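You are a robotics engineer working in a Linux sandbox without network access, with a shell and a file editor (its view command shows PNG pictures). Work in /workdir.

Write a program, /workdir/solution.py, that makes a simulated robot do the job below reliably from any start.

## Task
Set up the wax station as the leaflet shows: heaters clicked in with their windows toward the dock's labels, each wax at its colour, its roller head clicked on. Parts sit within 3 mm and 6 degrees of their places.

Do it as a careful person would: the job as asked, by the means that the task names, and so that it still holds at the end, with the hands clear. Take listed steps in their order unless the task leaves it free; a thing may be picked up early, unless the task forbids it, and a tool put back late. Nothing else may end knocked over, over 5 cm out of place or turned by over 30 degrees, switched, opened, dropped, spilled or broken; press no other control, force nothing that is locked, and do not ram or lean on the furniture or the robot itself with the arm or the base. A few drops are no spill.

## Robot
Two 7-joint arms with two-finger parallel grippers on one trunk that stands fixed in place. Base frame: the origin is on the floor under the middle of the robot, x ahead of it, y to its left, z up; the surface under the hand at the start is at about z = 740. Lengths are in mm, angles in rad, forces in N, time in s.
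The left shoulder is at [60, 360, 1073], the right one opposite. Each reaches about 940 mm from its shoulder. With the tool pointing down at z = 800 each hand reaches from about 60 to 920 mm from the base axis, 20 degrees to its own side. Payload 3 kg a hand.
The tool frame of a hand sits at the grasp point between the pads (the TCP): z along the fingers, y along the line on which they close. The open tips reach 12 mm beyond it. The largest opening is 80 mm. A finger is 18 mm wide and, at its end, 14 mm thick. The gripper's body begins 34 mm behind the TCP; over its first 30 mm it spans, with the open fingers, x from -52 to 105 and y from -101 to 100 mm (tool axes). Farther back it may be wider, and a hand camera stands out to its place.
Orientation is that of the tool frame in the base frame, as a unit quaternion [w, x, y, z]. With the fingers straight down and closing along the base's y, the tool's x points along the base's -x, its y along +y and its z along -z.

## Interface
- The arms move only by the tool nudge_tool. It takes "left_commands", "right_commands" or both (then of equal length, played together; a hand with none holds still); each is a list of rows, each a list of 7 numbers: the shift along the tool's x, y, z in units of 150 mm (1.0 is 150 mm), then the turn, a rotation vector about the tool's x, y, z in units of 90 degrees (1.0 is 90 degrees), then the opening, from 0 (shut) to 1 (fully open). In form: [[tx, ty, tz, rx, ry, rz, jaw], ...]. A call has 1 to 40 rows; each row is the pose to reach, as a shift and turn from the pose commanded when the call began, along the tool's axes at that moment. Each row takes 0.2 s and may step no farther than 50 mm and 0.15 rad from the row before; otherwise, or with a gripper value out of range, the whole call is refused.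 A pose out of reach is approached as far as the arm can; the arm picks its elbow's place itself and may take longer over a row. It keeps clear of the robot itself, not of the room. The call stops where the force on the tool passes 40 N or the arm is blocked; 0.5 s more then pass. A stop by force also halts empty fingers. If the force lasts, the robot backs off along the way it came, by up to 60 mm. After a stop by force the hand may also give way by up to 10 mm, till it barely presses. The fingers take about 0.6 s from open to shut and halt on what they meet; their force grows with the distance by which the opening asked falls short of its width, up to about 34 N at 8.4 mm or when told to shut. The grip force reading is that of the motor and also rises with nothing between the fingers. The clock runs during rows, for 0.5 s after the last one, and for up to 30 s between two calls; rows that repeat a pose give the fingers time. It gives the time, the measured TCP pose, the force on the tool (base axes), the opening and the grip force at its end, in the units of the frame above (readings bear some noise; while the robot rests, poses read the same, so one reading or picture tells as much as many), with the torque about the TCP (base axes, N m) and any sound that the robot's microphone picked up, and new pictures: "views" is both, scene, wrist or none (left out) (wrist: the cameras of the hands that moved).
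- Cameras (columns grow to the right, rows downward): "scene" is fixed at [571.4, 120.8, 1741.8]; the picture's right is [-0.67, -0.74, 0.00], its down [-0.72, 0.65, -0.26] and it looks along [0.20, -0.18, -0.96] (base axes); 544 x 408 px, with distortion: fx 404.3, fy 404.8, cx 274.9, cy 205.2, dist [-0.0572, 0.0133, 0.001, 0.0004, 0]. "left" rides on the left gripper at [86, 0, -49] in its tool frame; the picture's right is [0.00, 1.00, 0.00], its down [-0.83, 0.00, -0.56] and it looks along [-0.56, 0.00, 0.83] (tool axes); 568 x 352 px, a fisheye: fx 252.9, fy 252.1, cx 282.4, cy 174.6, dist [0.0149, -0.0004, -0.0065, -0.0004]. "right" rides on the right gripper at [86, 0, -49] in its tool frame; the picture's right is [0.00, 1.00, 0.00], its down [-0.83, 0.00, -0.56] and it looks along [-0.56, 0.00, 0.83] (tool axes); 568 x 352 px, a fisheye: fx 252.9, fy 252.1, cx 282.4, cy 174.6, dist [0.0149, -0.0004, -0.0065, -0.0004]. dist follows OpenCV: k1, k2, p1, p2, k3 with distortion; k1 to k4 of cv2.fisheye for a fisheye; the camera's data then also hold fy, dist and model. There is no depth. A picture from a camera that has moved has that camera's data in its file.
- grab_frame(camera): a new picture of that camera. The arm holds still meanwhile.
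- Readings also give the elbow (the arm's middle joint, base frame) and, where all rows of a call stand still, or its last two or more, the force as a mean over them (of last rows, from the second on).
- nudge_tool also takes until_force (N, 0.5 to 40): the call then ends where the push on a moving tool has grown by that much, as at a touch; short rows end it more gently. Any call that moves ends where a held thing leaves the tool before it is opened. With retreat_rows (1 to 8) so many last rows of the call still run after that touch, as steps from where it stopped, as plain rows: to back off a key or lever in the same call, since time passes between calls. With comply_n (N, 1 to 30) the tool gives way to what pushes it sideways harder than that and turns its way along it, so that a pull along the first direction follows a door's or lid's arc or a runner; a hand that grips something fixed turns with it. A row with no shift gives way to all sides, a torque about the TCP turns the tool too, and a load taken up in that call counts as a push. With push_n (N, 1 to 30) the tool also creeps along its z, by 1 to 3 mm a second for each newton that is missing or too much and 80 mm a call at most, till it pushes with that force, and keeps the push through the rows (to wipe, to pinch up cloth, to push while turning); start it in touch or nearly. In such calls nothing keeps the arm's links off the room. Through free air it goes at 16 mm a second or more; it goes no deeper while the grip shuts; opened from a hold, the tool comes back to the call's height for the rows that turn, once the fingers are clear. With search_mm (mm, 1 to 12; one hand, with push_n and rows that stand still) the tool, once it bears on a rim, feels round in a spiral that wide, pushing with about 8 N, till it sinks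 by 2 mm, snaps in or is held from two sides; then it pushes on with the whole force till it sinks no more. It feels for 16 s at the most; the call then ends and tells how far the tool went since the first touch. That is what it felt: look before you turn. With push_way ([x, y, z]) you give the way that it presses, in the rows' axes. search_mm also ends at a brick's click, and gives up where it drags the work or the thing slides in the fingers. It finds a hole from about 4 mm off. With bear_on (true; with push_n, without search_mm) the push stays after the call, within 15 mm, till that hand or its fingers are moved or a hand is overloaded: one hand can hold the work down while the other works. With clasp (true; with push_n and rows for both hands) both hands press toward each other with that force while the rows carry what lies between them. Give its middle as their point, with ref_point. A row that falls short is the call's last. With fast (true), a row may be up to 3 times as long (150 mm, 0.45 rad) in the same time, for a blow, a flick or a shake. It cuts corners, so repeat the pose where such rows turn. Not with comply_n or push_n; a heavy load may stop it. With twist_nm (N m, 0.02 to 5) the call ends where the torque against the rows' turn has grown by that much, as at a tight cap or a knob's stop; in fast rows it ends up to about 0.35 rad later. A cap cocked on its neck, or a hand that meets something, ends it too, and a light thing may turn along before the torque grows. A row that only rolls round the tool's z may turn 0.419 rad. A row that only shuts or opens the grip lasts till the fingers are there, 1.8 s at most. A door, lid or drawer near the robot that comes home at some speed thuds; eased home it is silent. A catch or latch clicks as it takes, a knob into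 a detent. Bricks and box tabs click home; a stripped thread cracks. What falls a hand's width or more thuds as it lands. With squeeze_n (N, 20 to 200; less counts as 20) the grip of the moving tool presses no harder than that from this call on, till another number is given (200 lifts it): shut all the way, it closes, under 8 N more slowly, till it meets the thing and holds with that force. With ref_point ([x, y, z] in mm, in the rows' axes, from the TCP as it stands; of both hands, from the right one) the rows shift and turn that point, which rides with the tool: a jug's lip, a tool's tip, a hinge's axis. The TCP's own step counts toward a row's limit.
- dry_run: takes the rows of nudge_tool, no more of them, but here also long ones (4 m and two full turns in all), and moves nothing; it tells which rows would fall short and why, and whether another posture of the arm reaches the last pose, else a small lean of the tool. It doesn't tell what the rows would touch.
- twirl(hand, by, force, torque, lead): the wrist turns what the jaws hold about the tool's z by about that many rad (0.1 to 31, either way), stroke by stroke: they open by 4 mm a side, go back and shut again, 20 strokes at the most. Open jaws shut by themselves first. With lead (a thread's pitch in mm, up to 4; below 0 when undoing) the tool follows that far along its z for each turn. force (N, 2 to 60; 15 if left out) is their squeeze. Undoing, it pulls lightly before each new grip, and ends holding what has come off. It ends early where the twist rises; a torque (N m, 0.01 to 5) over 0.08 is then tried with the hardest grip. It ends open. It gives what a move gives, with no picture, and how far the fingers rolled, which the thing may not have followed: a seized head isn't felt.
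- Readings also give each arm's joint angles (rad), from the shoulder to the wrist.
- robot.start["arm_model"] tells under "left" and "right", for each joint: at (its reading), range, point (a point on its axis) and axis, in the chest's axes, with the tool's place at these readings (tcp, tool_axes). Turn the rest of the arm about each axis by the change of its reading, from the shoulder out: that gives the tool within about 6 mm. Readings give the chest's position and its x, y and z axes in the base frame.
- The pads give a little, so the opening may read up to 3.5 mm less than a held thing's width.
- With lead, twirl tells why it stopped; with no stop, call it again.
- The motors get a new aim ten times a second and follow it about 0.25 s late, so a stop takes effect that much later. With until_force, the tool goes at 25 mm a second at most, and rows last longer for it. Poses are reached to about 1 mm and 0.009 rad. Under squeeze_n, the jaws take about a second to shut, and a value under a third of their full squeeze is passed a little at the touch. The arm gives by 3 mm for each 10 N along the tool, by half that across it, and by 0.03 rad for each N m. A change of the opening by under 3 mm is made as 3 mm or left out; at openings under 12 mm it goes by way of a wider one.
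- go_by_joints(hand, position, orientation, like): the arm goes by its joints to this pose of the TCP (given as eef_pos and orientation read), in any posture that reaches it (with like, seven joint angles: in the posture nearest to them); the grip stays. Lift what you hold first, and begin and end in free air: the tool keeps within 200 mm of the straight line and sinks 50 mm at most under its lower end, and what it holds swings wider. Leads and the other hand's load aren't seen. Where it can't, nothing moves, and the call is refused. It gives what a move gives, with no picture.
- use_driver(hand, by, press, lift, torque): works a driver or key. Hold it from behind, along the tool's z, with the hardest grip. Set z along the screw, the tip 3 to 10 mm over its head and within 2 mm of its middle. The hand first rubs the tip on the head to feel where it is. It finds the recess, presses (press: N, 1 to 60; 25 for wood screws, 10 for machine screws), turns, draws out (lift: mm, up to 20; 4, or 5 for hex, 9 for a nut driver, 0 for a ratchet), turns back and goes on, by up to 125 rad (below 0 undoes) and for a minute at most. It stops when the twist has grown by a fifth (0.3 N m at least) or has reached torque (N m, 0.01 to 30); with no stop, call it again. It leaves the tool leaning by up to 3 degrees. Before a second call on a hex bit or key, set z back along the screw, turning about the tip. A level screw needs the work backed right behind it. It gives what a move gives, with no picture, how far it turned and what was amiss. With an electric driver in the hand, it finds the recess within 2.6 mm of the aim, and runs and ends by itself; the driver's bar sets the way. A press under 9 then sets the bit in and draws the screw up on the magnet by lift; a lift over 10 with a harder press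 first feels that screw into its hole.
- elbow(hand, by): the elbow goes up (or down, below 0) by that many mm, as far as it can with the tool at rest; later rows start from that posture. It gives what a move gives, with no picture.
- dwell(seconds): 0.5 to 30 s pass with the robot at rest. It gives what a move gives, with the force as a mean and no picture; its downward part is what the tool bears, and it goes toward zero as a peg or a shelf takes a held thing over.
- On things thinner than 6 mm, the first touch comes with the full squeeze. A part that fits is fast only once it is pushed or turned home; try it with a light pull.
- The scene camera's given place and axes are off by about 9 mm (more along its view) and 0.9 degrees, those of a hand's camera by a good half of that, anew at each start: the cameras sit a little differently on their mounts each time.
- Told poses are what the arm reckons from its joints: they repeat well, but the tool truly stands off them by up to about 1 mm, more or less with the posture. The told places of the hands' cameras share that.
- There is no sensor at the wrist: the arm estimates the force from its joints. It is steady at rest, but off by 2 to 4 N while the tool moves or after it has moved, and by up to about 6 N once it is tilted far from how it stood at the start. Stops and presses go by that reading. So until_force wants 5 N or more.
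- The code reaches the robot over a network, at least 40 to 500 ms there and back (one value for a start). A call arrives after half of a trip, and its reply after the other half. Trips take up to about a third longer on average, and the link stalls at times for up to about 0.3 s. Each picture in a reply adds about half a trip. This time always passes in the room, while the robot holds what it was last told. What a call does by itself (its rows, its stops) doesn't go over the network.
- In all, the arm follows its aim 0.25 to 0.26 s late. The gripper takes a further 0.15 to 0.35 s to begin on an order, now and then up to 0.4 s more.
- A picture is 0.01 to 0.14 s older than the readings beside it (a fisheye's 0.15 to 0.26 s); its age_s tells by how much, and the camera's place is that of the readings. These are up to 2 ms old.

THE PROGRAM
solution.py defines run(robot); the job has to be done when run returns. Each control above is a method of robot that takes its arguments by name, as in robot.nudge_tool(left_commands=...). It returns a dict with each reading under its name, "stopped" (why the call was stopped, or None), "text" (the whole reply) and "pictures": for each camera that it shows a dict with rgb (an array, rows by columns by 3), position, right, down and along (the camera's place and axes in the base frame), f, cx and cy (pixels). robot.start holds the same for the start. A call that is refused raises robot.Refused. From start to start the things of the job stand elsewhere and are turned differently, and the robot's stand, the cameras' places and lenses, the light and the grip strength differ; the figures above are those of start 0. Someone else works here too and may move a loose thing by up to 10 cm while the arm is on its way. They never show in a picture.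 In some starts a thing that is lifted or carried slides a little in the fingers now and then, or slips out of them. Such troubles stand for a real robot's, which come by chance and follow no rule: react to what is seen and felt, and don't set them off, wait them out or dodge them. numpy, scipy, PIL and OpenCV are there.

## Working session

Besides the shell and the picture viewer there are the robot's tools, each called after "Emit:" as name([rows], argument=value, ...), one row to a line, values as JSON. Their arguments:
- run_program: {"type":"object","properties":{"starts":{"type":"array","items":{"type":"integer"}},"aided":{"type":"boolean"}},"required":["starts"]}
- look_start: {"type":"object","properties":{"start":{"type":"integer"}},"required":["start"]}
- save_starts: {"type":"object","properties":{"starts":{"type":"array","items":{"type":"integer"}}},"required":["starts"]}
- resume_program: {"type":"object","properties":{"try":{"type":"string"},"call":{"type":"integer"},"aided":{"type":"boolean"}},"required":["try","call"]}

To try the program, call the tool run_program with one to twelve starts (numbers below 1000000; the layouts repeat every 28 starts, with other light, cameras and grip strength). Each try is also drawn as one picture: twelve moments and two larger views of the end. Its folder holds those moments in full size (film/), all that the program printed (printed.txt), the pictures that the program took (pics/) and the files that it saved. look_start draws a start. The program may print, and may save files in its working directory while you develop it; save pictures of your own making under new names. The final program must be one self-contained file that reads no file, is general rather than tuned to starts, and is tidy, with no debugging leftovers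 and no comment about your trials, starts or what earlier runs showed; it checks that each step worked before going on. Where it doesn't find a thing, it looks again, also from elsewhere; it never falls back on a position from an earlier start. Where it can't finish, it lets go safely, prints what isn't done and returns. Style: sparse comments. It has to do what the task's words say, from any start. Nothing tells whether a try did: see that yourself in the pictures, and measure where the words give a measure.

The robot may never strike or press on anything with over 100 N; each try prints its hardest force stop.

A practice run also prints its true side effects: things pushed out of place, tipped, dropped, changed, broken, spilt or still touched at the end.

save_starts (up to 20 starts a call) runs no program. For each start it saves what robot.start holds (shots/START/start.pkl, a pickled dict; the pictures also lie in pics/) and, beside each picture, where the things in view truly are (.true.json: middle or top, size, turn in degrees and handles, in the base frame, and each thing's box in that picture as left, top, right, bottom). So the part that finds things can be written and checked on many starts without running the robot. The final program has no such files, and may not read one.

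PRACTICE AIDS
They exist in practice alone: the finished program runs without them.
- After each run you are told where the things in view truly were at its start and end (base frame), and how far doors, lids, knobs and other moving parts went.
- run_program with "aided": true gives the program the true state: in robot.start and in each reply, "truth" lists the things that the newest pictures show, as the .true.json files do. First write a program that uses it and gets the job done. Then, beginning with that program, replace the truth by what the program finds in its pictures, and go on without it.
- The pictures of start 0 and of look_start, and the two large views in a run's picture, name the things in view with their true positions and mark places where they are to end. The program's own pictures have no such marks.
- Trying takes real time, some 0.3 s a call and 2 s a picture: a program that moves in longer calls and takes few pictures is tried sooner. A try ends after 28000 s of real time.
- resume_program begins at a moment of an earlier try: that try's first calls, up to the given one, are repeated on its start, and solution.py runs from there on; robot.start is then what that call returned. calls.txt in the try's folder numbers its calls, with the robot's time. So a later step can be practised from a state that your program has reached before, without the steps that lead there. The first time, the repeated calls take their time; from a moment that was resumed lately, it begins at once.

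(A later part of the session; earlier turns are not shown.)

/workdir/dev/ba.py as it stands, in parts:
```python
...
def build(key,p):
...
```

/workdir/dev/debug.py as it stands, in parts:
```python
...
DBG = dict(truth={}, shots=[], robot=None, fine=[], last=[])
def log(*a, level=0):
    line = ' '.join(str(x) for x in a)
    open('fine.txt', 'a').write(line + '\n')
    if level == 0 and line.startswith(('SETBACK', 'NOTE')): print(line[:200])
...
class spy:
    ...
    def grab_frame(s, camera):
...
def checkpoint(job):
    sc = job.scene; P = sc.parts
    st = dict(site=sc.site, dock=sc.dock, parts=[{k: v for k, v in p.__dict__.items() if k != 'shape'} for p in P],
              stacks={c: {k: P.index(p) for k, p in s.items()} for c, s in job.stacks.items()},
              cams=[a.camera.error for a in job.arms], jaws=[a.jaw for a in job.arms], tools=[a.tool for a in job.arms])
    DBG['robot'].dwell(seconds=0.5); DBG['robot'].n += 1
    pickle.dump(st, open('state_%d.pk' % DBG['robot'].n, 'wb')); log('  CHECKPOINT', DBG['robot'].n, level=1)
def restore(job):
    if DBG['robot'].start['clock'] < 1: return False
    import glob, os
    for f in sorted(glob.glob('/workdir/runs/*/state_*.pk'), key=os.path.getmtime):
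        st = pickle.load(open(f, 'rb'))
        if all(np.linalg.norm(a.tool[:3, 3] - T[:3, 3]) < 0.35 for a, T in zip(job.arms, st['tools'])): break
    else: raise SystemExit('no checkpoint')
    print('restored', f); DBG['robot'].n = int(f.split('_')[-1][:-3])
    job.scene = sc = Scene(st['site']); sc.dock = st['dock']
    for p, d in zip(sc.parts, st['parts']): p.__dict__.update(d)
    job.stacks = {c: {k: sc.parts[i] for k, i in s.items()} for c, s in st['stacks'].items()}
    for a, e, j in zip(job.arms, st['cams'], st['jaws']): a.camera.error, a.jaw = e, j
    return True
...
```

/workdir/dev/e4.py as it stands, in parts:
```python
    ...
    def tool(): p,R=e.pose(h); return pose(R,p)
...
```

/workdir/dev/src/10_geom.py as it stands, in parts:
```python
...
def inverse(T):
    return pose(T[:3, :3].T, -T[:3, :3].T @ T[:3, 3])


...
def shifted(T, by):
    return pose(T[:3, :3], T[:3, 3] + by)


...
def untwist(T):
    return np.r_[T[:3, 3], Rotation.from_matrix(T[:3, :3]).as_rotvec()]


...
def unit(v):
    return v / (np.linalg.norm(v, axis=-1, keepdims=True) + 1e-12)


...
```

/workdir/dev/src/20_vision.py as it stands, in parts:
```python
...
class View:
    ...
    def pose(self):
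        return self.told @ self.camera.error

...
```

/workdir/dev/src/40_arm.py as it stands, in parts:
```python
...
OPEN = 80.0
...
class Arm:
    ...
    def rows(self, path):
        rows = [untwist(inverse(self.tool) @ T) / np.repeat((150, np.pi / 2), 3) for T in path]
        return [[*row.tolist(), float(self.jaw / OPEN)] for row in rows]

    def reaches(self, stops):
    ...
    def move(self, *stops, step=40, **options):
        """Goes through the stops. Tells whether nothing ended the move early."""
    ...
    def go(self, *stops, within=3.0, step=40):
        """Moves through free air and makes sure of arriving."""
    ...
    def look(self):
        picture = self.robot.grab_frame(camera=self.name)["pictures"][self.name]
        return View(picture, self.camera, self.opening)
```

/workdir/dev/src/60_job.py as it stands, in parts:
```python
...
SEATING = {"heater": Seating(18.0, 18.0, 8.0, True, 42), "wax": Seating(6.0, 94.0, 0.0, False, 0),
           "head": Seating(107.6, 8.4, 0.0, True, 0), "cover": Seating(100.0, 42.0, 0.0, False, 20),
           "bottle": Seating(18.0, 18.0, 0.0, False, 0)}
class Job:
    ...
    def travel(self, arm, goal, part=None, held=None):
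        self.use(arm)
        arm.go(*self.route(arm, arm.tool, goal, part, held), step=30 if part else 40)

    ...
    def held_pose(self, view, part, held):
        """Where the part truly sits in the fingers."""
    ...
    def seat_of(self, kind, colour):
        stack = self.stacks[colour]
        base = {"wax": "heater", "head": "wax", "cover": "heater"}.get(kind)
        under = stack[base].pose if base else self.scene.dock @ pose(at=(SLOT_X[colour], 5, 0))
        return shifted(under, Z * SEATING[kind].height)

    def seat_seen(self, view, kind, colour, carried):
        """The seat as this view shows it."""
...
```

Emit:
run_program(starts=[1], aided=true)

```text
start 1: the program ran to its end; ended at 275 s after 172 calls; force stops 0; side effects: none; picture: runs/012_start1/film.png
truly, at the start (base frame, mm): wax heater dock middle [842.0, 72.0, 766.0], turned -90.0 degrees; honey wax cartridge middle [720.0, -224.0, 806.0], turned -120.0 degrees; clear roller cover middle [722.0, 182.0, 772.0], turned -86.0 degrees; rose wax cartridge middle [842.0, -190.0, 806.0], turned -86.0 degrees; clear roller cover middle [706.0, 119.0, 772.0], turned 178.0 degrees; aloe wax cartridge middle [654.0, -246.0, 806.0], turned -26.0 degrees; clear roller cover middle [753.0, -5.0, 772.0], turned -106.0 degrees; after wax oil bottle middle [657.0, -88.0, 804.0], turned -90.0 degrees; roll-on heater middle [662.0, 327.0, 798.0], turned -82.0 degrees; yellow roller head middle [642.0, 112.0, 762.0], turned -85.0 degrees; roll-on heater middle [752.0, 315.0, 798.0], turned -95.0 degrees; pink roller head middle [642.0, 22.0, 762.0], turned -98.0 degrees; roll-on heater middle [842.0, 327.0, 798.0], turned -87.0 degrees; green roller head middle [642.0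, 202.0, 762.0], turned -90.0 degrees; wax station board middle [757.0, 72.0, 744.0], turned -90.0 degrees; scrap tray middle [885.0, -325.0, 752.0], turned -90.0 degrees
truly, at the end (base frame, mm): wax heater dock middle [842.0, 72.0, 766.0], turned -90.0 degrees; honey wax cartridge middle [720.0, -224.0, 806.0], turned -120.0 degrees; clear roller cover middle [722.0, 182.0, 772.0], turned -86.0 degrees; rose wax cartridge middle [842.0, -190.0, 806.0], turned -86.0 degrees; clear roller cover middle [706.0, 119.0, 772.0], turned 178.0 degrees; aloe wax cartridge middle [654.0, -246.0, 806.0], turned -26.0 degrees; clear roller cover middle [753.0, -5.0, 772.0], turned -106.0 degrees; after wax oil bottle middle [657.0, -88.0, 804.0], turned -90.0 degrees; roll-on heater middle [847.0, 27.0, 816.0], turned -90.0 degrees; yellow roller head middle [642.0, 112.0, 762.0], turned -85.0 degrees; roll-on heater middle [847.0, 177.0, 816.0], turned -90.0 degrees; pink roller head middle [642.0, 22.0, 762.0], turned -98.0 degrees; roll-on heater middle [847.0, 102.0, 816.0], turned -90.0 degrees; green roller head middle [642.0, 202.0, 762.0], turned -90.0 degrees; wax station board middle [757.0, 72.0, 744.0], turned -90.0 degrees; wax station leaflet middle [1097.0, 134.0, 873.0], turned -104.0 degrees
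```

```bash
cd /workdir; grep -v '\[shot' runs/012_start1/fine.txt | sed "s/'push_way': \[[^]]*\]//" | cut -c1-170 | sed -n '19,28p;42,200p' | grep -v 'jaw 72'; tail -3 runs/012_start1/calls.txt
```

```text
    r 6 {} jaw 80 -> [ 653.9 -179.5 1022.5] off [ 0.5 -0.1 -0.2] 0.2 F [ 0.9 -0.7  0.3] op 80.0 67.0  
    r 5 {} jaw 80 -> [ 655.7 -329.  1022.9] off [-0.2  0.4  0.2] 0.2 F [ 0.8 -0.7 -0.1] op 80.0 69.4  
dock [842.1  72.  746.9] -90.06683431590547 16 [array([ 2. , -1.4,  6.8, -0. , -0. ,  0. ]), array([-1.5, -2.1, -1.5, -0. ,  0. ,  0. ])]
    r 11 {} jaw 20 -> [816.8  -7.4 976.7] off [-0.2  0.6 -1.2] 0.4 F [ 1.8 -3.6 -0.6] op 19.5 74.3  
    r 7 {'until_force': 8} jaw 20 -> [817.4  -7.9 809.4] off [0.4 0.1 1.5] 0.4 F [ 0.3 -1.6 -0.3] op 19.5 81.9  
    r 7 {'until_force': 8} jaw 20 -> [817.2  -6.9 799. ] off [ 0.2  1.1 21.1] 0.5 F [-0.1 -2.7  2. ] op 19.5 83.6 stopped in row 5 (right hand): the force on the tool cha
    r 8 {'push_n': 5, } jaw 20 -> [817.7  -8.3 799.1] off [ 0.5 -1.4  0.1] 0.4 F [-1. -3.  5.] op 19.7 86.1  
    r 10 {} jaw 20 -> [817.3  -7.6 975.2] off [-0.4  0.7 -3.9] 0.3 F [ 1.3 -2.6 -1.3] op 19.5 88.9  
    r 1 {} jaw 20 -> [818.6  -8.8 979.7] off [ 0.9 -0.5  0.6] 0.2 F [ 0.4 -1.6 -0.9] op 19.5 90.0  
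dock [841.7  72.  748.1] -90.06539114992275 16 [array([ 2. , -0.9,  5.6, -0. , -0. ,  0. ]), array([-1.4, -1.6, -2.7, -0. ,  0. ,  0. ])]
search cover 0.66 at [705.6 119.2 772.1] yaw 178 tilt 0 | true-me [ 0.4 -0.2 -0.1] yaw 178 tilt 0
===== heater green
  CHECKPOINT 44
    r 16 {} jaw 20 -> [ 449.9 -439.2 1080.8] off [-0.1  0.8  0.8] 0.4 F [ 3.   0.  -0.5] op 19.5 111.3  
    l 19 {} jaw 80 -> [620.9 321.8 918.3] off [-1.2  0.2  0.2] 0.4 F [ 1.8 -0.8  0.4] op 80.0 116.7  
plan heater left c0.0 az   8 t 40^ L421 -> az  -0 t 40^ L668 h103 SEAT
    dry run: left hand would fall short: row 12, 13, 14, 15, 16, 17 (row 12: joint 7 at its end (1 is at the shoulder); short by 4.0 mm and 0.297 rad; another posture of 
plan heater left c0.5 az   8 t 35^ L426 -> az  -0 t 35^ L675 h103 SEAT
    dry run: left hand would fall short: row 12, 13, 14, 15, 16, 17 (row 12: joint 7 at its end (1 is at the shoulder); short by 5.0 mm and 0.384 rad; another posture of 
plan heater left c0.5 az   8 t 45^ L418 -> az  -0 t 45^ L662 h103 SEAT
    dry run: left hand would fall short: row 12, 13, 14, 15, 16, 17 (row 12: joint 7 at its end (1 is at the shoulder); short by 2.0 mm and 0.122 rad; another posture of 
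plan heater left c1.7 az   3 t 30^ L609 -> az  -0 t 30^ L684 h103 SEAT
    dry run: left hand would fall short: row 8, 9, 10, 11, 12, 13, 14, 15, 16, 17 (row 8: joint 7 at its end (1 is at the shoulder); short by 2.0 mm and 0.401 rad; anothe
plan heater left c1.7 az  -5 t 30^ L521 -> az  -0 t 30^ L684 h103 SEAT
    dry run: left hand would fall short: row 8, 9, 10, 11, 12, 13, 14, 15, 16, 17 (row 8: joint 7 at its end (1 is at the shoulder); short by 0.0 mm and 0.105 rad; anothe
plan heater left c1.7 az   8 t 30^ L433 -> az  -0 t 30^ L684 h103 SEAT
    dry run: left hand would fall short: row 12, 13, 14, 15, 16, 17 (row 12: joint 7 at its end (1 is at the shoulder); short by 6.0 mm and 0.454 rad; another posture of 
plan heater left c2.0 az   3 t 35^ L601 -> az  -0 t 35^ L675 h103 SEAT
    dry run: left hand would fall short: row 8, 9, 10, 11, 12, 13, 14, 15, 16, 17 (row 8: joint 7 at its end (1 is at the shoulder); short by 2.0 mm and 0.314 rad; anothe
plan heater left c2.0 az  -5 t 35^ L513 -> az  -0 t 35^ L675 h103 SEAT
    dry run: left hand would fall short: row 11, 12, 13, 14, 15, 16, 17 (row 11: joint 7 at its end (1 is at the shoulder); short by 66.0 mm and 0.017 rad; another postur
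plan heater left c3.3 az   3 t 40^ L594 -> az  -0 t 40^ L668 h103 SEAT
    dry run: left hand would fall short: row 8, 9, 10, 11, 12, 13, 14, 15, 16, 17 (row 8: joint 7 at its end (1 is at the shoulder); short by 1.0 mm and 0.209 rad; anothe
plan heater left c3.3 az  -5 t 40^ L507 -> az  -0 t 40^ L668 h103 SEAT
    dry run: left hand would fall short: row 13, 14, 15, 16, 17 (row 13: joint 5, 6 at its end (1 is at the shoulder); short by 48.0 mm and 0.017 rad; another posture of 
plan heater left c3.5 az   8 t 50^ L417 -> az  -0 t 50^ L658 h103 SEAT
    dry run: left hand would fall short: row 15, 16, 17 (row 15: joint 5, 6 at its end (1 is at the shoulder); short by 90.0 mm and 0.035 rad; another posture of the arm 
plan heater left c6.5 az   8 t 55^ L419 -> az  -0 t 55^ L655 h103 SEAT
    dry run: left hand would fall short: row 15, 16, 17 (row 15: joint 6 at its end (1 is at the shoulder); short by 65.0 mm and 0.017 rad; another posture of the arm rea
plan heater left c0.0 az   8 t  5^ L500 -> az  -0 t  5^ L505 h70 to [666.  318.2 748.1]
    dry run: left hand would fall short: row 12, 13, 14 (row 12: joint 7 at its end (1 is at the shoulder); short by 0.0 mm and 0.384 rad; another posture of the arm reac
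plan heater left c0.5 az  -5 t  5^ L589 -> az  40 t  5^ L596 h85 to [754.  318.1 748.1]
    dry run: left hand would fall short: row 8, 9, 10, 11, 12 (row 8: joint 7 at its end (1 is at the shoulder); short by 1.0 mm and 0.401 rad; another posture of the arm
plan heater left c0.5 az   8 t  5^ L499 -> az  -0 t  5^ L503 h85 to [666.  318.2 748.1]
    dry run: left hand would fall short: row 12, 13, 14 (row 12: joint 7 at its end (1 is at the shoulder); short by 1.0 mm and 0.384 rad; another posture of the arm reac
plan heater left c0.5 az   8 t 15^ L469 -> az  -0 t 15^ L473 h85 to [666.  318.2 748.1]
    dry run: left hand would fall short: row 12, 13, 14 (row 12: joint 7 at its end (1 is at the shoulder); short by 0.0 mm and 0.332 rad; another posture of the arm reac
plan heater left c0.5 az   8 t 25^ L446 -> az  -0 t 25^ L449 h85 to [666.  318.2 748.1]
    dry run: left hand would fall short: row 12, 13, 14 (row 12: joint 7 at its end (1 is at the shoulder); short by 0.0 mm and 0.244 rad; another posture of the arm reac
plan heater left c0.5 az   8 t 35^ L430 -> az  -0 t 35^ L434 h85 to [666.  318.2 748.1]
  before grip heater 0.76 moved [-0.3  0.1  0. ] at [661.4 327.2 798.1] yaw -82 tilt 0 | true-me [ 0.6 -0.2 -0.1] yaw -82 tilt 0
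  before grip heater 0.78 moved [0.  0.2 0. ] at [661.4 327.4 798.1] yaw -82 tilt 0 | true-me [ 0.6 -0.4 -0.1] yaw -82 tilt 0
    l 3 {'squeeze_n': 200} jaw 0 -> [661.3 327.4 833.5] off [-0.1  0.3 -0.3] 0.1 F [ 0.2 -0.6 -0.5] op 60.2 140.9  
    l 6 {} jaw 0 -> [667.1 318.5 948. ] off [ 1.1  0.3 -0.2] 0.4 F [ 1.1  0.4 -3. ] op 60.2 143.0  
    l 3 {} jaw 0 -> [665.6 317.3 848.1] off [-0.4 -0.9  0. ] 0.5 F [ 0.  -0.7 -3. ] op 60.2 144.4  
  in hand heater 0.90 1 change [0.4 0.5 0.9] [ 0.1 -0.3 -0.1] at [666.2 317.5 812.3] yaw -90 tilt 0 | true-me [-0.2 -0.5 -0.3] yaw -90 tilt 0
    l 1 {} jaw 0 -> [664.9 318.8 848.5] off [-0.2  0.1 -0.1] 0.4 F [ 0.6  0.1 -4.8] op 60.2 146.1  
    l 5 {'until_force': 6} jaw 0 -> [665.3 319.  833.5] off [0.2 0.3 7.9] 0.3 F [-1.  -1.3 -0.7] op 60.0 147.9 stopped in row 5 (left hand): the force on the tool changed
  CHECKPOINT 81
plan heater left c0.0 az  -0 t 40^ L424 -> az  -0 t 40^ L668 h103 SEAT
  before grip heater 0.81 moved [-0.5 -0.1  0. ] at [665.5 318.1 798.1] yaw -90 tilt 0 | true-me [ 0.5 -0.1 -0.1] yaw -90 tilt 0
  before grip heater 0.69 moved [-0.2  0.2  0. ] at [665.3 318.3 798.1] yaw -90 tilt 0 | true-me [ 0.7 -0.3 -0.1] yaw -90 tilt 0
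    l 3 {'squeeze_n': 200} jaw 0 -> [664.6 318.5 851.7] off [0. 0. 0.] 0.1 F [ 0.5  0.9 -0.3] op 59.5 161.2  
    l 16 {} jaw 0 -> [802.5  26.2 975.7] off [ 0.9 -0.8 -2.5] 0.2 F [-0.3  0.1 -0.9] op 59.5 165.2  
    l 3 {} jaw 0 -> [802.1  26.6 896.2] off [ 0.5 -0.4  1.1] 0.2 F [ 0.  -2.  -1.6] op 59.5 166.7  
  in hand heater 0.85 1 change [0.3 0.5 1.2] [ 0. -0.  0.] at [802.5  27.  841.7] yaw -90 tilt 0 | true-me [ 0.5 -0.   0.3] yaw -90 tilt 0
  seat seen 0.78 [-0.2 -0.2  0.2] [-0.   0.  -0.1]
    l 3 {} jaw 0 -> [845.7  28.9 894.7] off [ 0.3  1.2 -1.3] 0.5 F [-1.1 -0.9 -2.9] op 59.5 168.7  
    l 1 {} jaw 0 -> [845.3  27.  892.6] off [-0.1 -0.7  0.6] 0.2 F [ 0.1 -0.1 -2.4] op 59.5 169.7  
    l 1 {} jaw 0 -> [844.8  28.6 892.1] off [-0.6  0.9  0.1] 0.4 F [-0.2 -1.2 -1.1] op 59.5 170.8  
    l 1 {} jaw 0 -> [845.6  26.9 891.9] off [ 0.2 -0.8 -0.1] 0.2 F [ 0.2 -0.9 -3.6] op 59.5 171.8  
    l 1 {} jaw 0 -> [845.9  28.2 892.5] off [0.5 0.5 0.5] 0.2 F [ 0.1 -0.8 -3.9] op 59.5 172.8  
    l 3 {'until_force': 8} jaw 0 -> [845.5  28.1 877.3] off [ 0.1  0.4 -0.7] 0.4 F [ 0.7  0.3 -2.5] op 59.5 174.6  
  lowered: left 7.3 lowest 8.0 at [846.4  27.3 823.6] yaw -90 tilt 0 | true-me [-0.4 -0.3  0.4] yaw -90 tilt 0
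    l 1 {} jaw 0 -> [844.9  28.  884.2] off [-0.6 -0.1  0.7] 0.2 F [-1.9 -0.8 -4.3] op 59.5 176.2  
    l 3 {} jaw 64 -> [845.   28.1 884.1] off [ 0.1  0.1 -0.1] 0.0 F [-1.5 -1.4 -3.6] op 63.7 177.6  
    l 2 {} jaw 64 -> [845.2  26.9 919. ] off [ 0.2 -1.2 -0.1] 0.0 F [-0.1 -1.2 -3.1] op 63.7 179.6  
    l 1 {} jaw 64 -> [846.5  26.8 901. ] off [ 0.1 -0.4 -0.3] 0.0 F [ 0.5 -0.6 -1.9] op 63.7 180.8  
    l 3 {} jaw 42 -> [846.5  26.9 901.4] off [0.  0.1 0.4] 0.0 F [ 0.3  0.3 -1.4] op 41.6 182.4  
    l 1 {} jaw 42 -> [846.4  27.3 890.4] off [ 0.   0.1 -0.9] 0.0 F [ 0.5 -0.1 -1. ] op 41.6 183.6  
    l 4 {'until_force': 8} jaw 42 -> [846.6  27.1 882.4] off [ 0.2 -0.1  9.1] 0.4 F [ 0.3 -0.9  0. ] op 41.8 185.4 stopped in row 4 (left hand): the force on the tool cha
    l 8 {'push_n': 29, , 'comply_n': 3} jaw 42 -> [846.2  26.6 881. ] off [-0.4 -0.5 -1.4] 1.0 F [-3.1  1.5 28.9] op 41.8 187.9  snap
    l 8 {'push_n': 4, } jaw 42 -> [846.2  26.8 881.2] off [0.  0.2 0.2] 0.9 F [ 2.4 -2.5  4. ] op 41.8 190.3  
  pressed: left -0.1 True at [846.4  27.2 816.3] yaw -90 tilt 0 | true-me [ 0.6 -0.2 -0.3] yaw -90 tilt 0
    l 2 {} jaw 42 -> [846.1  27.8 906.7] off [-0.1  1.  -4.5] 0.5 F [-0.4 -0.6 -1.5] op 41.6 192.1  
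    l 1 {} jaw 42 -> [846.1  26.1 912.8] off [-0.1 -0.7  1.6] 0.3 F [ 0.3 -0.1 -2. ] op 41.6 193.1  
===== heater yellow
  CHECKPOINT 112
plan heater left c0.0 az  -5 t 40^ L507 -> az  -0 t 40^ L618 h103 SEAT
  before grip heater 0.79 moved [-0.4  0.2  0. ] at [751.5 315.1 798.1] yaw -95 tilt 0 | true-me [ 0.5 -0.1 -0.1] yaw -95 tilt 0
  before grip heater 0.78 moved [-0.   0.1  0. ] at [751.5 315.2 798.1] yaw -95 tilt 0 | true-me [ 0.5 -0.2 -0.1] yaw -95 tilt 0
    l 3 {'squeeze_n': 200} jaw 0 -> [751.1 314.4 851.9] off [-0.2 -0.2  0.2] 0.2 F [-0.8  0.7 -1.3] op 59.5 205.2  
    l 10 {} jaw 0 -> [801.6 177.9 983.8] off [-0.2  0.9 -0.6] 0.2 F [-0.6 -0.6 -2.1] op 59.5 208.0  
    l 3 {} jaw 0 -> [800.9 175.5 895.3] off [-0.9 -1.5  0.2] 0.3 F [ 0.4  0.1 -2.9] op 59.5 209.5  
  in hand heater 0.74 1 change [0.1 0.5 0.6] [0.3 0.6 0.1] at [801.8 175.8 841.9] yaw -90 tilt 1 | true-me [0.2 0.2 0.1] yaw -90 tilt 1
  seat seen 0.80 [-0.4 -0.2  0.2] [-0.  -0.  -0.1]
    l 3 {} jaw 0 -> [846.7 178.2 895.5] off [ 0.5  0.3 -0.2] 0.3 F [ 0.5 -0.5 -4.3] op 59.5 211.5  
    l 1 {} jaw 0 -> [847.  178.5 891.9] off [0.8 0.6 0.2] 0.3 F [ 0.3  0.  -4.3] op 59.5 212.6  
    l 1 {} jaw 0 -> [845.8 177.2 891.3] off [-0.4 -0.7 -0.4] 0.3 F [ 0.1 -0.8 -4. ] op 59.5 213.6  
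    l 1 {} jaw 0 -> [846.1 178.3 891.7] off [-0.1  0.4 -0. ] 0.3 F [ 2.  -0.6 -3.9] op 59.5 214.6  
    l 3 {'until_force': 8} jaw 0 -> [846.8 177.4 877.2] off [ 0.6 -0.5 -0.5] 0.3 F [ 0.8 -0.9 -2.6] op 59.5 216.1  
  lowered: left 7.5 lowest 8.0 at [847.1 176.8 823.8] yaw -90 tilt 0 | true-me [-0.1  0.2  1.2] yaw -90 tilt 1
    l 1 {} jaw 0 -> [846.4 177.8 884.2] off [-0.4  0.4  1. ] 0.2 F [ 2.6 -1.4 -3.2] op 59.5 217.6  
    l 3 {} jaw 64 -> [846.4 177.8 884.3] off [0.  0.  0.1] 0.6 F [ 0.1 -0.5 -2. ] op 63.7 219.0  
    l 2 {} jaw 64 -> [846.  177.7 919.2] off [-0.4 -0.1 -0.1] 0.0 F [ 0.4  0.3 -2.3] op 63.7 220.3  
    l 1 {} jaw 64 -> [846.5 177.1 901.4] off [-0.1 -0.3  0.1] 0.0 F [-1.6  0.1 -2. ] op 63.7 221.3  
    l 3 {} jaw 42 -> [846.6 177.6 901.1] off [ 0.1  0.5 -0.3] 0.0 F [-1.6 -0.2 -1.7] op 41.6 223.2  
    l 1 {} jaw 42 -> [846.6 177.5 891.9] off [-0.   0.1  0.6] 0.0 F [-0.2  0.  -0.9] op 41.6 224.2  
    l 4 {'until_force': 8} jaw 42 -> [847.3 177.2 882.5] off [ 0.7 -0.2  9.2] 0.1 F [ 2.1  0.  -0.9] op 41.6 226.0 stopped in row 4 (left hand): the force on the tool cha
    l 8 {'push_n': 29, , 'comply_n': 3} jaw 42 -> [846.8 177.1 880.9] off [-0.5 -0.1 -1.6] 1.5 F [ 1.1  1.6 29. ] op 41.8 228.4  snap
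    l 8 {'push_n': 4, } jaw 42 -> [846.8 177.  881.2] off [ 0.  -0.1  0.3] 1.0 F [ 2.5 -1.1  4.4] op 41.8 230.8  
  pressed: left -0.1 True at [846.6 177.4 816.3] yaw -90 tilt 0 | true-me [ 0.4 -0.4 -0.3] yaw -90 tilt 0
    l 2 {} jaw 42 -> [845.5 177.5 908.8] off [-1.3  0.5 -2.4] 0.4 F [-0.5  0.4 -2.2] op 41.6 232.6  
===== heater pink
  CHECKPOINT 141
plan heater left c0.0 az   3 t 40^ L594 -> az  -0 t 40^ L640 h103 SEAT
  before grip heater 0.87 moved [-0.2  0.2  0. ] at [841.4 327.3 798.1] yaw -87 tilt 0 | true-me [ 0.6 -0.3 -0.1] yaw -87 tilt 0
  before grip heater 0.85 moved [-0.2  0.3  0. ] at [841.2 327.6 798.1] yaw -87 tilt 0 | true-me [ 0.8 -0.6 -0.1] yaw -87 tilt 0
    l 3 {'squeeze_n': 200} jaw 0 -> [841.  327.3 850.8] off [0.  0.2 0.1] 0.4 F [ 0.  -0.9 -1.8] op 59.5 243.0  
    l 13 {} jaw 0 -> [802.7 102.4 983.8] off [ 1.   0.4 -0.6] 0.3 F [ 0.  -0.1 -3.6] op 59.5 246.5  
    l 3 {} jaw 0 -> [801.5 101.  896.2] off [-0.2 -1.   1.1] 0.3 F [ 0.9 -1.3 -2.5] op 59.5 247.9  
  in hand heater 0.80 1 change [0.3 0.5 0.3] [ 0.3  0.5 -0.1] at [802.1 101.1 843. ] yaw -90 tilt 0 | true-me [-0.1 -0.1  0. ] yaw -90 tilt 1
  seat seen 0.77 [-0.6 -0.3  0.3] [ 0. -0. -0.]
    l 3 {} jaw 0 -> [846.1 103.6 895.1] off [ 0.2  0.6 -0.3] 0.3 F [-0.4 -0.3 -0.8] op 59.5 249.9  
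    l 1 {} jaw 0 -> [846.1 102.5 891.4] off [ 0.2 -0.5 -0. ] 0.5 F [ 1.2  0.8 -3.8] op 59.5 251.0  
    l 1 {} jaw 0 -> [845.6 103.4 890.9] off [-0.3  0.4 -0.5] 0.3 F [ 0.3 -0.4 -3.4] op 59.5 252.0  
    l 1 {} jaw 0 -> [845.7 103.4 891.5] off [-0.2  0.4  0.1] 0.3 F [ 0.8 -0.1 -4.2] op 59.5 253.0  
    l 3 {'until_force': 8} jaw 0 -> [846.4 102.4 877.6] off [ 0.5 -0.6  0.2] 0.4 F [ 2.  -1.1 -2.6] op 59.5 254.6  
  lowered: left 8.2 lowest 8.0 at [846.8 102.  824.5] yaw -90 tilt 0 | true-me [-0.8 -0.   0.5] yaw -90 tilt 1
    l 1 {} jaw 0 -> [846.4 102.6 882.8] off [ 0.   0.2 -0.1] 0.1 F [ 0.9 -0.5 -2.2] op 59.5 256.1  
    l 3 {} jaw 64 -> [846.4 102.6 882.7] off [ 0.   0.  -0.1] 0.0 F [ 0.3  0.  -0.4] op 63.7 257.6  
    l 2 {} jaw 64 -> [846.5 102.1 917.9] off [ 0.1 -0.5  0.2] 0.1 F [ 0.4 -1.5 -1.8] op 63.7 258.8  
    l 1 {} jaw 64 -> [846.1 103.4 902.2] off [-0.3  0.9  0.8] 0.2 F [-0.6 -0.3 -0.8] op 63.7 259.8  
    l 3 {} jaw 42 -> [846.  103.4 901.9] off [-0.1  0.  -0.3] 0.1 F [-1.2 -0.6 -0.9] op 41.6 261.6  
    l 1 {} jaw 42 -> [846.2 101.6 890.8] off [-0.2 -0.9 -0.6] 0.1 F [-1.6  0.2 -0.9] op 41.6 262.7  
    l 1 {} jaw 42 -> [846.2 103.  891.9] off [-0.2  0.5  0.5] 0.4 F [-0.5  0.1 -2.6] op 41.6 263.7  
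    l 4 {'until_force': 8} jaw 42 -> [846.6 102.3 882.6] off [ 0.2 -0.2  9.2] 0.1 F [-1.1 -0.4 -0.8] op 41.6 265.5 stopped in row 4 (left hand): the force on the tool cha
    l 8 {'push_n': 29, , 'comply_n': 3} jaw 42 -> [846.5 102.3 880.9] off [-0.1  0.  -1.7] 1.0 F [-3.3  1.4 28.7] op 41.4 267.9  snap
    l 8 {'push_n': 4, } jaw 42 -> [846.6 102.4 881.1] off [0.1 0.1 0.2] 0.6 F [ 2.2 -1.7  4.3] op 41.4 270.4  
  pressed: left -0.3 True at [846.4 102.5 816.4] yaw -90 tilt 0 | true-me [ 0.6 -0.5 -0.4] yaw -90 tilt 0
    l 2 {} jaw 42 -> [846.4 103.  907.9] off [-0.2  0.6 -3.2] 0.4 F [-0.7  0.5 -1.2] op 41.6 272.1  
    l 1 {} jaw 42 -> [846.4 102.7 911.4] off [-0.2  0.3  0.3] 0.4 F [ 0.6 -0.8 -1.5] op 41.6 273.1  
===== wax yellow
  CHECKPOINT 172
170 272.1 s nudge_tool
171 273.1 s nudge_tool
172 274.5 s dwell
```

```bash
cd /workdir; python3 - <<'E'
exec(open('dev/sub.py').read()) if False else None
open('dev/sub.py','w').write('''def sub(f,a,b,n=1):
    s=open(f).read(); assert s.count(a)>=1,(f,a); open(f,'w').write(s.replace(a,b) if n==0 else s.replace(a,b,n))
G='/workdir/dev/src/10_geom.py'; V='/workdir/dev/src/20_vision.py'; F='/workdir/dev/src/30_find.py'; J='/workdir/dev/src/60_job.py'; P='/workdir/dev/src/50_plan.py'; A='/workdir/dev/src/40_arm.py'; D='/workdir/dev/debug.py'
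''')
exec(open('dev/sub.py').read())
sub(A,'''        rows = [untwist(inverse(self.tool) @ T) / np.repeat((150, np.pi / 2), 3) for T in path]
        return [[*row.tolist(), float(self.jaw / OPEN)] for row in rows]
''','''        rows, last = [], np.zeros(3)
        for T in path:
            shift, swing = np.split(untwist(inverse(self.tool) @ T), 2)
            last = min(swing, swing - 2 * np.pi * unit(swing), key=lambda v: np.linalg.norm(v - last))
            rows.append([*(shift / 150).tolist(), *(last / (np.pi / 2)).tolist(), float(self.jaw / OPEN)])
        return rows
''')
E
cat > dev/x1.py <<'E'
def tr(arm,*names):
    r=DBG['robot'].grab_frame(camera=arm.name)
    return [(t['name'][:5],t['centre'],t['yaw'],t['tilt']) for t in r['truth'] if any(n in t['name'] for n in names) and abs(t['centre'][1]-arm.tool[1,3])<30]
def xseat(self, part, colour, move, held):
    arm=move.arm; how=SEATING['wax']
    spun = inverse(self.seat_of('wax', colour)) @ move.end
    seat = self.seat_of('wax', colour)
    before = seat @ pose(at=(0, -45, how.entry + 8)) @ spun @ inverse(held)
    self.look(arm)
    self.travel(arm, before, part, held); arm.go(before)
    view=self.look(arm)
    h2=self.held_pose(view,part,held)
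    seat = self.seat_seen(view, 'wax', colour, (part.shape, view.tool @ held))
    over=lambda h: shifted(seat, Z*h)@spun@inverse(held)
    arm.go(over(102)); arm.go(over(97),within=0.7)
    log(tr(arm,'wax c','roll-on'),arm.tool@held@[0,0,0,1],seat[:3,3])
    for h in (94,92,90,88,85,80,70,50,30,10):
        arm.move(over(h),step=5)
        log(h,tr(arm,'wax c','roll-on'))
        if arm.force[2]>20: break
    checkpoint(self)
    raise SystemExit
Job.seat=xseat
E
dev/build.sh dev/x1.py
```

```text
1533 solution.py
```

Emit:
resume_program(try="012_start1", call=172, aided=true)

```text
start 1: the program crashed; ended at 275 s after 0 calls; force stops 0; side effects: none; picture: runs/013_start1/film.png
truly, at the start (base frame, mm): wax heater dock middle [842.0, 72.0, 766.0], turned -90.0 degrees; honey wax cartridge middle [720.0, -224.0, 806.0], turned -120.0 degrees; clear roller cover middle [722.0, 182.0, 772.0], turned -86.0 degrees; rose wax cartridge middle [842.0, -190.0, 806.0], turned -86.0 degrees; clear roller cover middle [706.0, 119.0, 772.0], turned 178.0 degrees; aloe wax cartridge middle [654.0, -246.0, 806.0], turned -26.0 degrees; clear roller cover middle [753.0, -5.0, 772.0], turned -106.0 degrees; after wax oil bottle middle [657.0, -88.0, 804.0], turned -90.0 degrees; roll-on heater middle [662.0, 327.0, 798.0], turned -82.0 degrees; yellow roller head middle [642.0, 112.0, 762.0], turned -85.0 degrees; roll-on heater middle [752.0, 315.0, 798.0], turned -95.0 degrees; pink roller head middle [642.0, 22.0, 762.0], turned -98.0 degrees; roll-on heater middle [842.0, 327.0, 798.0], turned -87.0 degrees; green roller head middle [642.0, 202.0, 762.0], turned -90.0 degrees; wax station board middle [757.0, 72.0, 744.0], turned -90.0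 degrees; scrap tray middle [885.0, -325.0, 752.0], turned -90.0 degrees
truly, at the end (base frame, mm): wax heater dock middle [842.0, 72.0, 766.0], turned -90.0 degrees; honey wax cartridge middle [720.0, -224.0, 806.0], turned -120.0 degrees; clear roller cover middle [722.0, 182.0, 772.0], turned -86.0 degrees; rose wax cartridge middle [842.0, -190.0, 806.0], turned -86.0 degrees; clear roller cover middle [706.0, 119.0, 772.0], turned 178.0 degrees; aloe wax cartridge middle [654.0, -246.0, 806.0], turned -26.0 degrees; clear roller cover middle [753.0, -5.0, 772.0], turned -106.0 degrees; after wax oil bottle middle [657.0, -88.0, 804.0], turned -90.0 degrees; roll-on heater middle [847.0, 27.0, 816.0], turned -90.0 degrees; yellow roller head middle [642.0, 112.0, 762.0], turned -85.0 degrees; roll-on heater middle [847.0, 177.0, 816.0], turned -90.0 degrees; pink roller head middle [642.0, 22.0, 762.0], turned -98.0 degrees; roll-on heater middle [847.0, 102.0, 816.0], turned -90.0 degrees; green roller head middle [642.0, 202.0, 762.0], turned -90.0 degrees; wax station board middle [757.0, 72.0, 744.0], turned -90.0 degrees; wax station leaflet middle [1097.0, 134.0, 873.0], turned -104.0 degrees
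no checkpoint
```

```bash
cd /workdir; ls runs/012_start1 runs/013_start1; python3 - <<'E'
exec(open('dev/sub.py').read())
s=open(D).read()
a=s.index("    import glob, os\n"); b=s.index("    job.scene = sc = Scene")
s=s[:a]+"""    import base64
    st = pickle.loads(base64.b64decode(RESUME[1])); DBG['robot'].n = RESUME[0]
    print('restored', [a.tool[:3, 3] - T[:3, 3] for a, T in zip(job.arms, st['tools'])])
"""+s[b:]
open(D,'w').write(s)
E
cat > dev/build.sh <<'E'
#!/bin/bash
# build.sh [final | extra python lines / files / runs/X/state_N.pk ...]
cd /workdir
if [ "$1" = final ]; then cat dev/src/*.py | grep -v '#DBG' > solution.py; else cat dev/src/*.py dev/debug.py > solution.py
for a in "$@"; do case "$a" in *.pk) n=${a##*_}; echo "RESUME=(${n%.pk},'$(base64 -w0 $a)')";; *.py) cat "$a";; *) echo "$a";; esac >> solution.py; done; fi
python3 -m py_compile solution.py && wc -l solution.py
E
dev/build.sh dev/x1.py runs/012_start1/state_172.pk
```

```text
runs/012_start1:
calls.txt
film
film.png
fine.txt
pics
printed.txt
shots.pk
solution.py
state_112.pk
state_141.pk
state_172.pk
state_44.pk
state_81.pk

runs/013_start1:
calls.txt
film
film.png
printed.txt
solution.py
1531 solution.py
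```

Emit:
resume_program(try="012_start1", call=172, aided=true)

```text
start 1: the program ran to its end; ended at 362 s after 62 calls; force stops 0; side effects: wx honey is still touched; picture: runs/014_start1/film.png
truly, at the start (base frame, mm): wax heater dock middle [842.0, 72.0, 766.0], turned -90.0 degrees; honey wax cartridge middle [720.0, -224.0, 806.0], turned -120.0 degrees; clear roller cover middle [722.0, 182.0, 772.0], turned -86.0 degrees; rose wax cartridge middle [842.0, -190.0, 806.0], turned -86.0 degrees; clear roller cover middle [706.0, 119.0, 772.0], turned 178.0 degrees; aloe wax cartridge middle [654.0, -246.0, 806.0], turned -26.0 degrees; clear roller cover middle [753.0, -5.0, 772.0], turned -106.0 degrees; after wax oil bottle middle [657.0, -88.0, 804.0], turned -90.0 degrees; roll-on heater middle [662.0, 327.0, 798.0], turned -82.0 degrees; yellow roller head middle [642.0, 112.0, 762.0], turned -85.0 degrees; roll-on heater middle [752.0, 315.0, 798.0], turned -95.0 degrees; pink roller head middle [642.0, 22.0, 762.0], turned -98.0 degrees; roll-on heater middle [842.0, 327.0, 798.0], turned -87.0 degrees; green roller head middle [642.0, 202.0, 762.0], turned -90.0 degrees; wax station board middle [757.0, 72.0, 744.0], turned -90.0 degrees; scrap tray middle [885.0, -325.0, 752.0], turned -90.0 degrees
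truly, at the end (base frame, mm): wax heater dock middle [842.0, 72.0, 766.0], turned -90.0 degrees; honey wax cartridge middle [847.0, 177.0, 838.0], turned -90.0 degrees; clear roller cover middle [722.0, 182.0, 772.0], turned -86.0 degrees; rose wax cartridge middle [842.0, -190.0, 806.0], turned -86.0 degrees; clear roller cover middle [706.0, 119.0, 772.0], turned 178.0 degrees; aloe wax cartridge middle [654.0, -246.0, 806.0], turned -26.0 degrees; clear roller cover middle [753.0, -5.0, 772.0], turned -106.0 degrees; after wax oil bottle middle [657.0, -88.0, 804.0], turned -90.0 degrees; roll-on heater middle [847.0, 27.0, 816.0], turned -90.0 degrees; yellow roller head middle [642.0, 112.0, 762.0], turned -85.0 degrees; roll-on heater middle [847.0, 177.0, 816.0], turned -90.0 degrees; pink roller head middle [642.0, 22.0, 762.0], turned -98.0 degrees; roll-on heater middle [847.0, 102.0, 816.0], turned -90.0 degrees; green roller head middle [642.0, 202.0, 762.0], turned -90.0 degrees; wax station board middle [757.0, 72.0, 744.0], turned -90.0 degrees; wax station leaflet middle [1097.0, 134.0, 873.0], turned -104.0 degrees
restored [array([ 0. , -0.2, -0.3]), array([-0.1,  0. ,  0. ])]
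```

```bash
cd /workdir; cat > dev/lg <<'E'
#!/bin/bash
grep -v '\[shot' /workdir/runs/$1*/fine.txt | sed "s/'push_way': \[[^]]*\]//; s/stopped in row \([0-9]*\) ([a-z]* hand): /STOP\1 /; s/the force on the tool changed by as much.*/force/; s/; the commanded pose.*//" | cut -c1-${2:-190}
E
chmod +x dev/lg; dev/lg 014
```

```text
===== heater green
===== heater yellow
===== heater pink
===== wax yellow
  CHECKPOINT 173
plan honey wax right c1.6 az-120 t  5^ L598 -> az -90 t  5^ L644 h101 to [ 753.4 -143.9  748.1]
    l 16 {} jaw 42 -> [ 450.5  441.3 1077. ] off [ 0.5  1.3 -3. ] 0.5 F [0.3 1.  0.3] op 41.6 281.5  
    r 11 {} jaw 36 -> [ 719.6 -225.5  926.5] off [-0.2 -1.8  0.4] 0.4 F [ 0.8  1.6 -0.2] op 36.6 286.0  
  before grip honey wax 0.92 moved [0.1 0.4 0. ] at [ 719.8 -223.4  806.1] yaw 60 tilt 0 | true-me [ 0.2 -0.6 -0.1] yaw -120 tilt 0
    r 1 {} jaw 36 -> [ 720.2 -221.9  889.4] off [ 0.4  1.5 -1.7] 0.4 F [ 1.6 -0.4  1.3] op 36.6 288.4  
    r 1 {} jaw 36 -> [ 720.  -223.2  891.1] off [0.2 0.2 0. ] 0.4 F [ 1.5 -0.4 -0.7] op 36.6 289.6  
  before grip honey wax 0.92 moved [-0.1 -0.1  0. ] at [ 719.7 -223.4  806.1] yaw 60 tilt 0 | true-me [ 0.3 -0.6 -0.1] yaw -120 tilt 0
    r 1 {} jaw 36 -> [ 720.  -223.   891.2] off [0.3 0.4 0.1] 0.4 F [ 0.8 -1.4 -0.3] op 36.6 291.3  
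    r 9 {'until_force': 8} jaw 36 -> [ 719.8 -223.7  849.2] off [ 0.1 -0.3  0.1] 0.4 F [ 0.4 -0.7  1.4] op 36.6 294.1  
    r 3 {'squeeze_n': 200} jaw 0 -> [ 719.7 -223.8  849.6] off [-0.1 -0.1  0.4] 0.7 F [ 1.6 -1.4 -0.3] op 24.3 296.7  
    r 9 {} jaw 0 -> [ 753.2 -143.5  982.8] off [-0.2  0.4  0.3] 0.4 F [ 0.7 -2.5 -2. ] op 24.3 299.4  
    r 3 {} jaw 0 -> [ 754.  -143.7  864.9] off [0.6 0.2 0.8] 0.5 F [ 0.5 -1.  -1.3] op 24.3 300.8  
  in hand honey wax 0.93 1 change [-0.2  0.7 -0.7] [-0.5  0.5  0.2] at [ 752.2 -143.8  821.8] yaw 89 tilt 1 | true-me [ 0.8 -0.2 -0.8] yaw -90 tilt 1
    r 1 {} jaw 0 -> [ 752.9 -143.7  862.3] off [-1.2  0.5 -1.2] 0.3 F [ 0.7 -1.4 -2.4] op 24.3 302.5  
    r 1 {} jaw 0 -> [ 754.8 -145.   863.7] off [ 0.7 -0.8  0.2] 0.6 F [-0.6  1.3 -2. ] op 24.3 303.5  
    r 5 {'until_force': 6} jaw 0 -> [ 754.1 -144.   848.7] off [-0.   0.2  8.2] 0.2 F [ 0.4 -0.9  2.6] op 24.3 305.4 STOP5 force
    r 3 {} jaw 36 -> [ 754.1 -144.   848.7] off [0. 0. 0.] 0.0 F [ 0.3 -0.7  2.7] op 36.5 307.0  
    r 2 {} jaw 36 -> [ 754.  -144.5  878.4] off [-0.1 -0.5 -0.3] 0.0 F [ 0.3 -1.3 -1. ] op 36.5 308.2  
  CHECKPOINT 192
plan honey wax left c0.4 az  -0 t 40^ L684 -> az  -0 t 40^ L616 h104 SEAT
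    r 14 {} jaw 36 -> [ 450.  -439.6 1080.1] off [0.  0.4 0.1] 0.3 F [ 0.  -0.2 -0.4] op 36.5 314.0  
    l 18 {} jaw 61 -> [ 753.1 -143.5  927. ] off [-0.3  0.4  0.9] 0.2 F [ 1.   0.1 -2.5] op 61.6 319.9  
  before grip honey wax 0.82 moved [ 0.5 -0.5  0. ] at [ 754.  -144.4  806.1] yaw -90 tilt 0 | true-me [ 0.   0.4 -0.1] yaw -90 tilt 0
    l 1 {} jaw 61 -> [ 753.4 -144.9  892.7] off [-0.6 -0.5  1.6] 0.3 F [ 1.1 -0.1 -0.9] op 61.6 321.6  
    l 1 {} jaw 61 -> [ 754.2 -144.4  889.6] off [ 0.2 -0.  -1.5] 0.3 F [ 1.3  1.  -1.5] op 61.6 323.5  
    l 1 {} jaw 61 -> [ 754.  -144.8  890.7] off [ 0.  -0.4 -0.4] 0.2 F [ 0.5  0.5 -1.2] op 61.6 324.5  
  before grip honey wax 0.84 moved [ 0.2 -0.3  0. ] at [ 754.2 -144.6  806.1] yaw -91 tilt 0 | true-me [-0.2  0.6 -0.1] yaw -90 tilt 0
      doubt oil bottle 0.05 0.10
    l 1 {} jaw 61 -> [ 754.  -144.5  890.5] off [-0.2  0.1 -0.6] 0.3 F [ 0.6  0.1 -1.2] op 61.6 326.1  
    l 8 {'until_force': 8} jaw 61 -> [ 753.9 -144.1  852.9] off [-0.3  0.5  0.8] 0.3 F [-0.4  0.2  0.6] op 61.6 328.6  
    l 3 {'squeeze_n': 200} jaw 0 -> [ 753.8 -144.   852.8] off [-0.1  0.1 -0.1] 0.1 F [-0.4  0.5  0.8] op 49.4 330.4  
    l 16 {} jaw 0 -> [802.6 176.6 984.6] off [ 1.  -1.  -0.9] 0.4 F [ 0.1 -0.5 -3.3] op 49.4 335.1  
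    l 1 {} jaw 0 -> [802.2 178.4 978.6] off [0.6 0.8 0.3] 0.3 F [-0.1 -0.2 -3.2] op 49.4 336.1  
  in hand honey wax 0.65 1 change [2.  0.  0.7] [-0.1 -3.1  0.1] at [801.7 178.4 933.4] yaw -91 tilt 3 | true-me [ 1.3 -0.4 -1.4] yaw -90 tilt 0
  seat seen 0.85 [0.4 0.2 0.1] [-0.  -0.   0.3]
    l 2 {} jaw 0 -> [846.4 176.7 978.1] off [-0.5 -0.3 -0.3] 0.1 F [-0.6  0.4 -2.9] op 49.4 338.0  
    l 1 {} jaw 0 -> [848.  177.3 973.8] off [1.1 0.3 0.4] 0.1 F [ 0.1 -0.7 -3.1] op 49.4 339.0  
    l 1 {} jaw 0 -> [846.3 176.5 972.8] off [-0.6 -0.5 -0.6] 0.2 F [ 0.6 -0.2 -2.7] op 49.4 340.0  
    l 1 {} jaw 0 -> [847.5 177.3 973.7] off [0.6 0.3 0.3] 0.5 F [ 1.1 -0.3 -3.9] op 49.4 341.1  
    l 1 {} jaw 0 -> [846.6 177.  973.5] off [-0.3 -0.   0.1] 0.3 F [ 0.2  1.2 -3.8] op 49.4 342.1  
[('honey', [847.0, 176.0, 927.0], -90.0, 0), ('roll-', [847.0, 177.0, 816.0], -90.0, 0)] [847.  176.8 869.5   1. ] [846.9 177.  772.4]
    l 1 {} jaw 0 -> [846.3 176.7 970.2] off [-0.6 -0.3 -0.2] 0.2 F [ 1.  -0.2 -2.9] op 49.4 343.7  
94 [('honey', [847.0, 176.0, 923.0], -90.0, 0), ('roll-', [847.0, 177.0, 816.0], -90.0, 0)]
    l 1 {} jaw 0 -> [847.  177.5 969.2] off [0.1 0.5 0.8] 0.8 F [-0.3 -0.5 -1.8] op 49.4 345.2  
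92 [('honey', [847.0, 177.0, 922.0], -89.0, 1), ('roll-', [847.0, 177.0, 816.0], -90.0, 0)]
    l 1 {} jaw 0 -> [846.4 177.3 969.3] off [-0.5  0.3  2.9] 0.1 F [-3.3  1.8  2.6] op 49.4 346.8  
90 [('honey', [847.0, 177.0, 922.0], -90.0, 0), ('roll-', [847.0, 177.0, 816.0], -90.0, 0)]
    l 1 {} jaw 0 -> [846.9 176.6 964.5] off [ 0.  -0.4  0.1] 0.3 F [-2.4  2.2  5.4] op 49.4 348.3  
88 [('honey', [847.0, 176.0, 918.0], -90.0, 1), ('roll-', [847.0, 177.0, 816.0], -90.0, 0)]
    l 1 {} jaw 0 -> [847.1 176.5 964.5] off [ 0.2 -0.5  3.1] 0.3 F [-3.8  2.1 10.1] op 49.4 349.9  
85 [('honey', [847.0, 176.0, 918.0], -90.0, 1), ('roll-', [847.0, 177.0, 816.0], -90.0, 0)]
    l 2 {} jaw 0 -> [847.5 177.3 960.6] off [0.6 0.3 4.2] 0.5 F [-3.1  0.8 15.4] op 49.4 351.6  
80 [('honey', [848.0, 177.0, 913.0], -90.0, 1), ('roll-', [847.0, 177.0, 816.0], -90.0, 0)]
    l 3 {} jaw 0 -> [846.8 177.1 946.4] off [-0.1  0.1  0. ] 0.5 F [-2.4  1.  15. ] op 49.4 353.5  
70 [('honey', [847.0, 177.0, 899.0], -90.0, 1), ('roll-', [847.0, 177.0, 816.0], -90.0, 0)]
    l 5 {} jaw 0 -> [847.2 176.7 925.9] off [ 0.3 -0.3 -0.5] 0.4 F [-2.6 -0.5 12.3] op 49.4 355.9  
50 [('honey', [847.0, 177.0, 879.0], -90.0, 1), ('roll-', [847.0, 177.0, 816.0], -90.0, 0)]
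    l 4 {} jaw 0 -> [847.2 177.2 908.6] off [0.3 0.2 2.2] 0.4 F [-3.6  2.  17.3] op 49.4 358.0  
30 [('honey', [847.0, 177.0, 861.0], -90.0, 1), ('roll-', [847.0, 177.0, 816.0], -90.0, 0)]
    l 5 {} jaw 0 -> [846.6 177.1 884.9] off [-0.3  0.1 -1.5] 0.2 F [ 0.5  1.3 14.7] op 49.4 360.3  
10 [('honey', [847.0, 177.0, 838.0], -90.0, 0), ('roll-', [847.0, 177.0, 816.0], -90.0, 0)]
  CHECKPOINT 234
```

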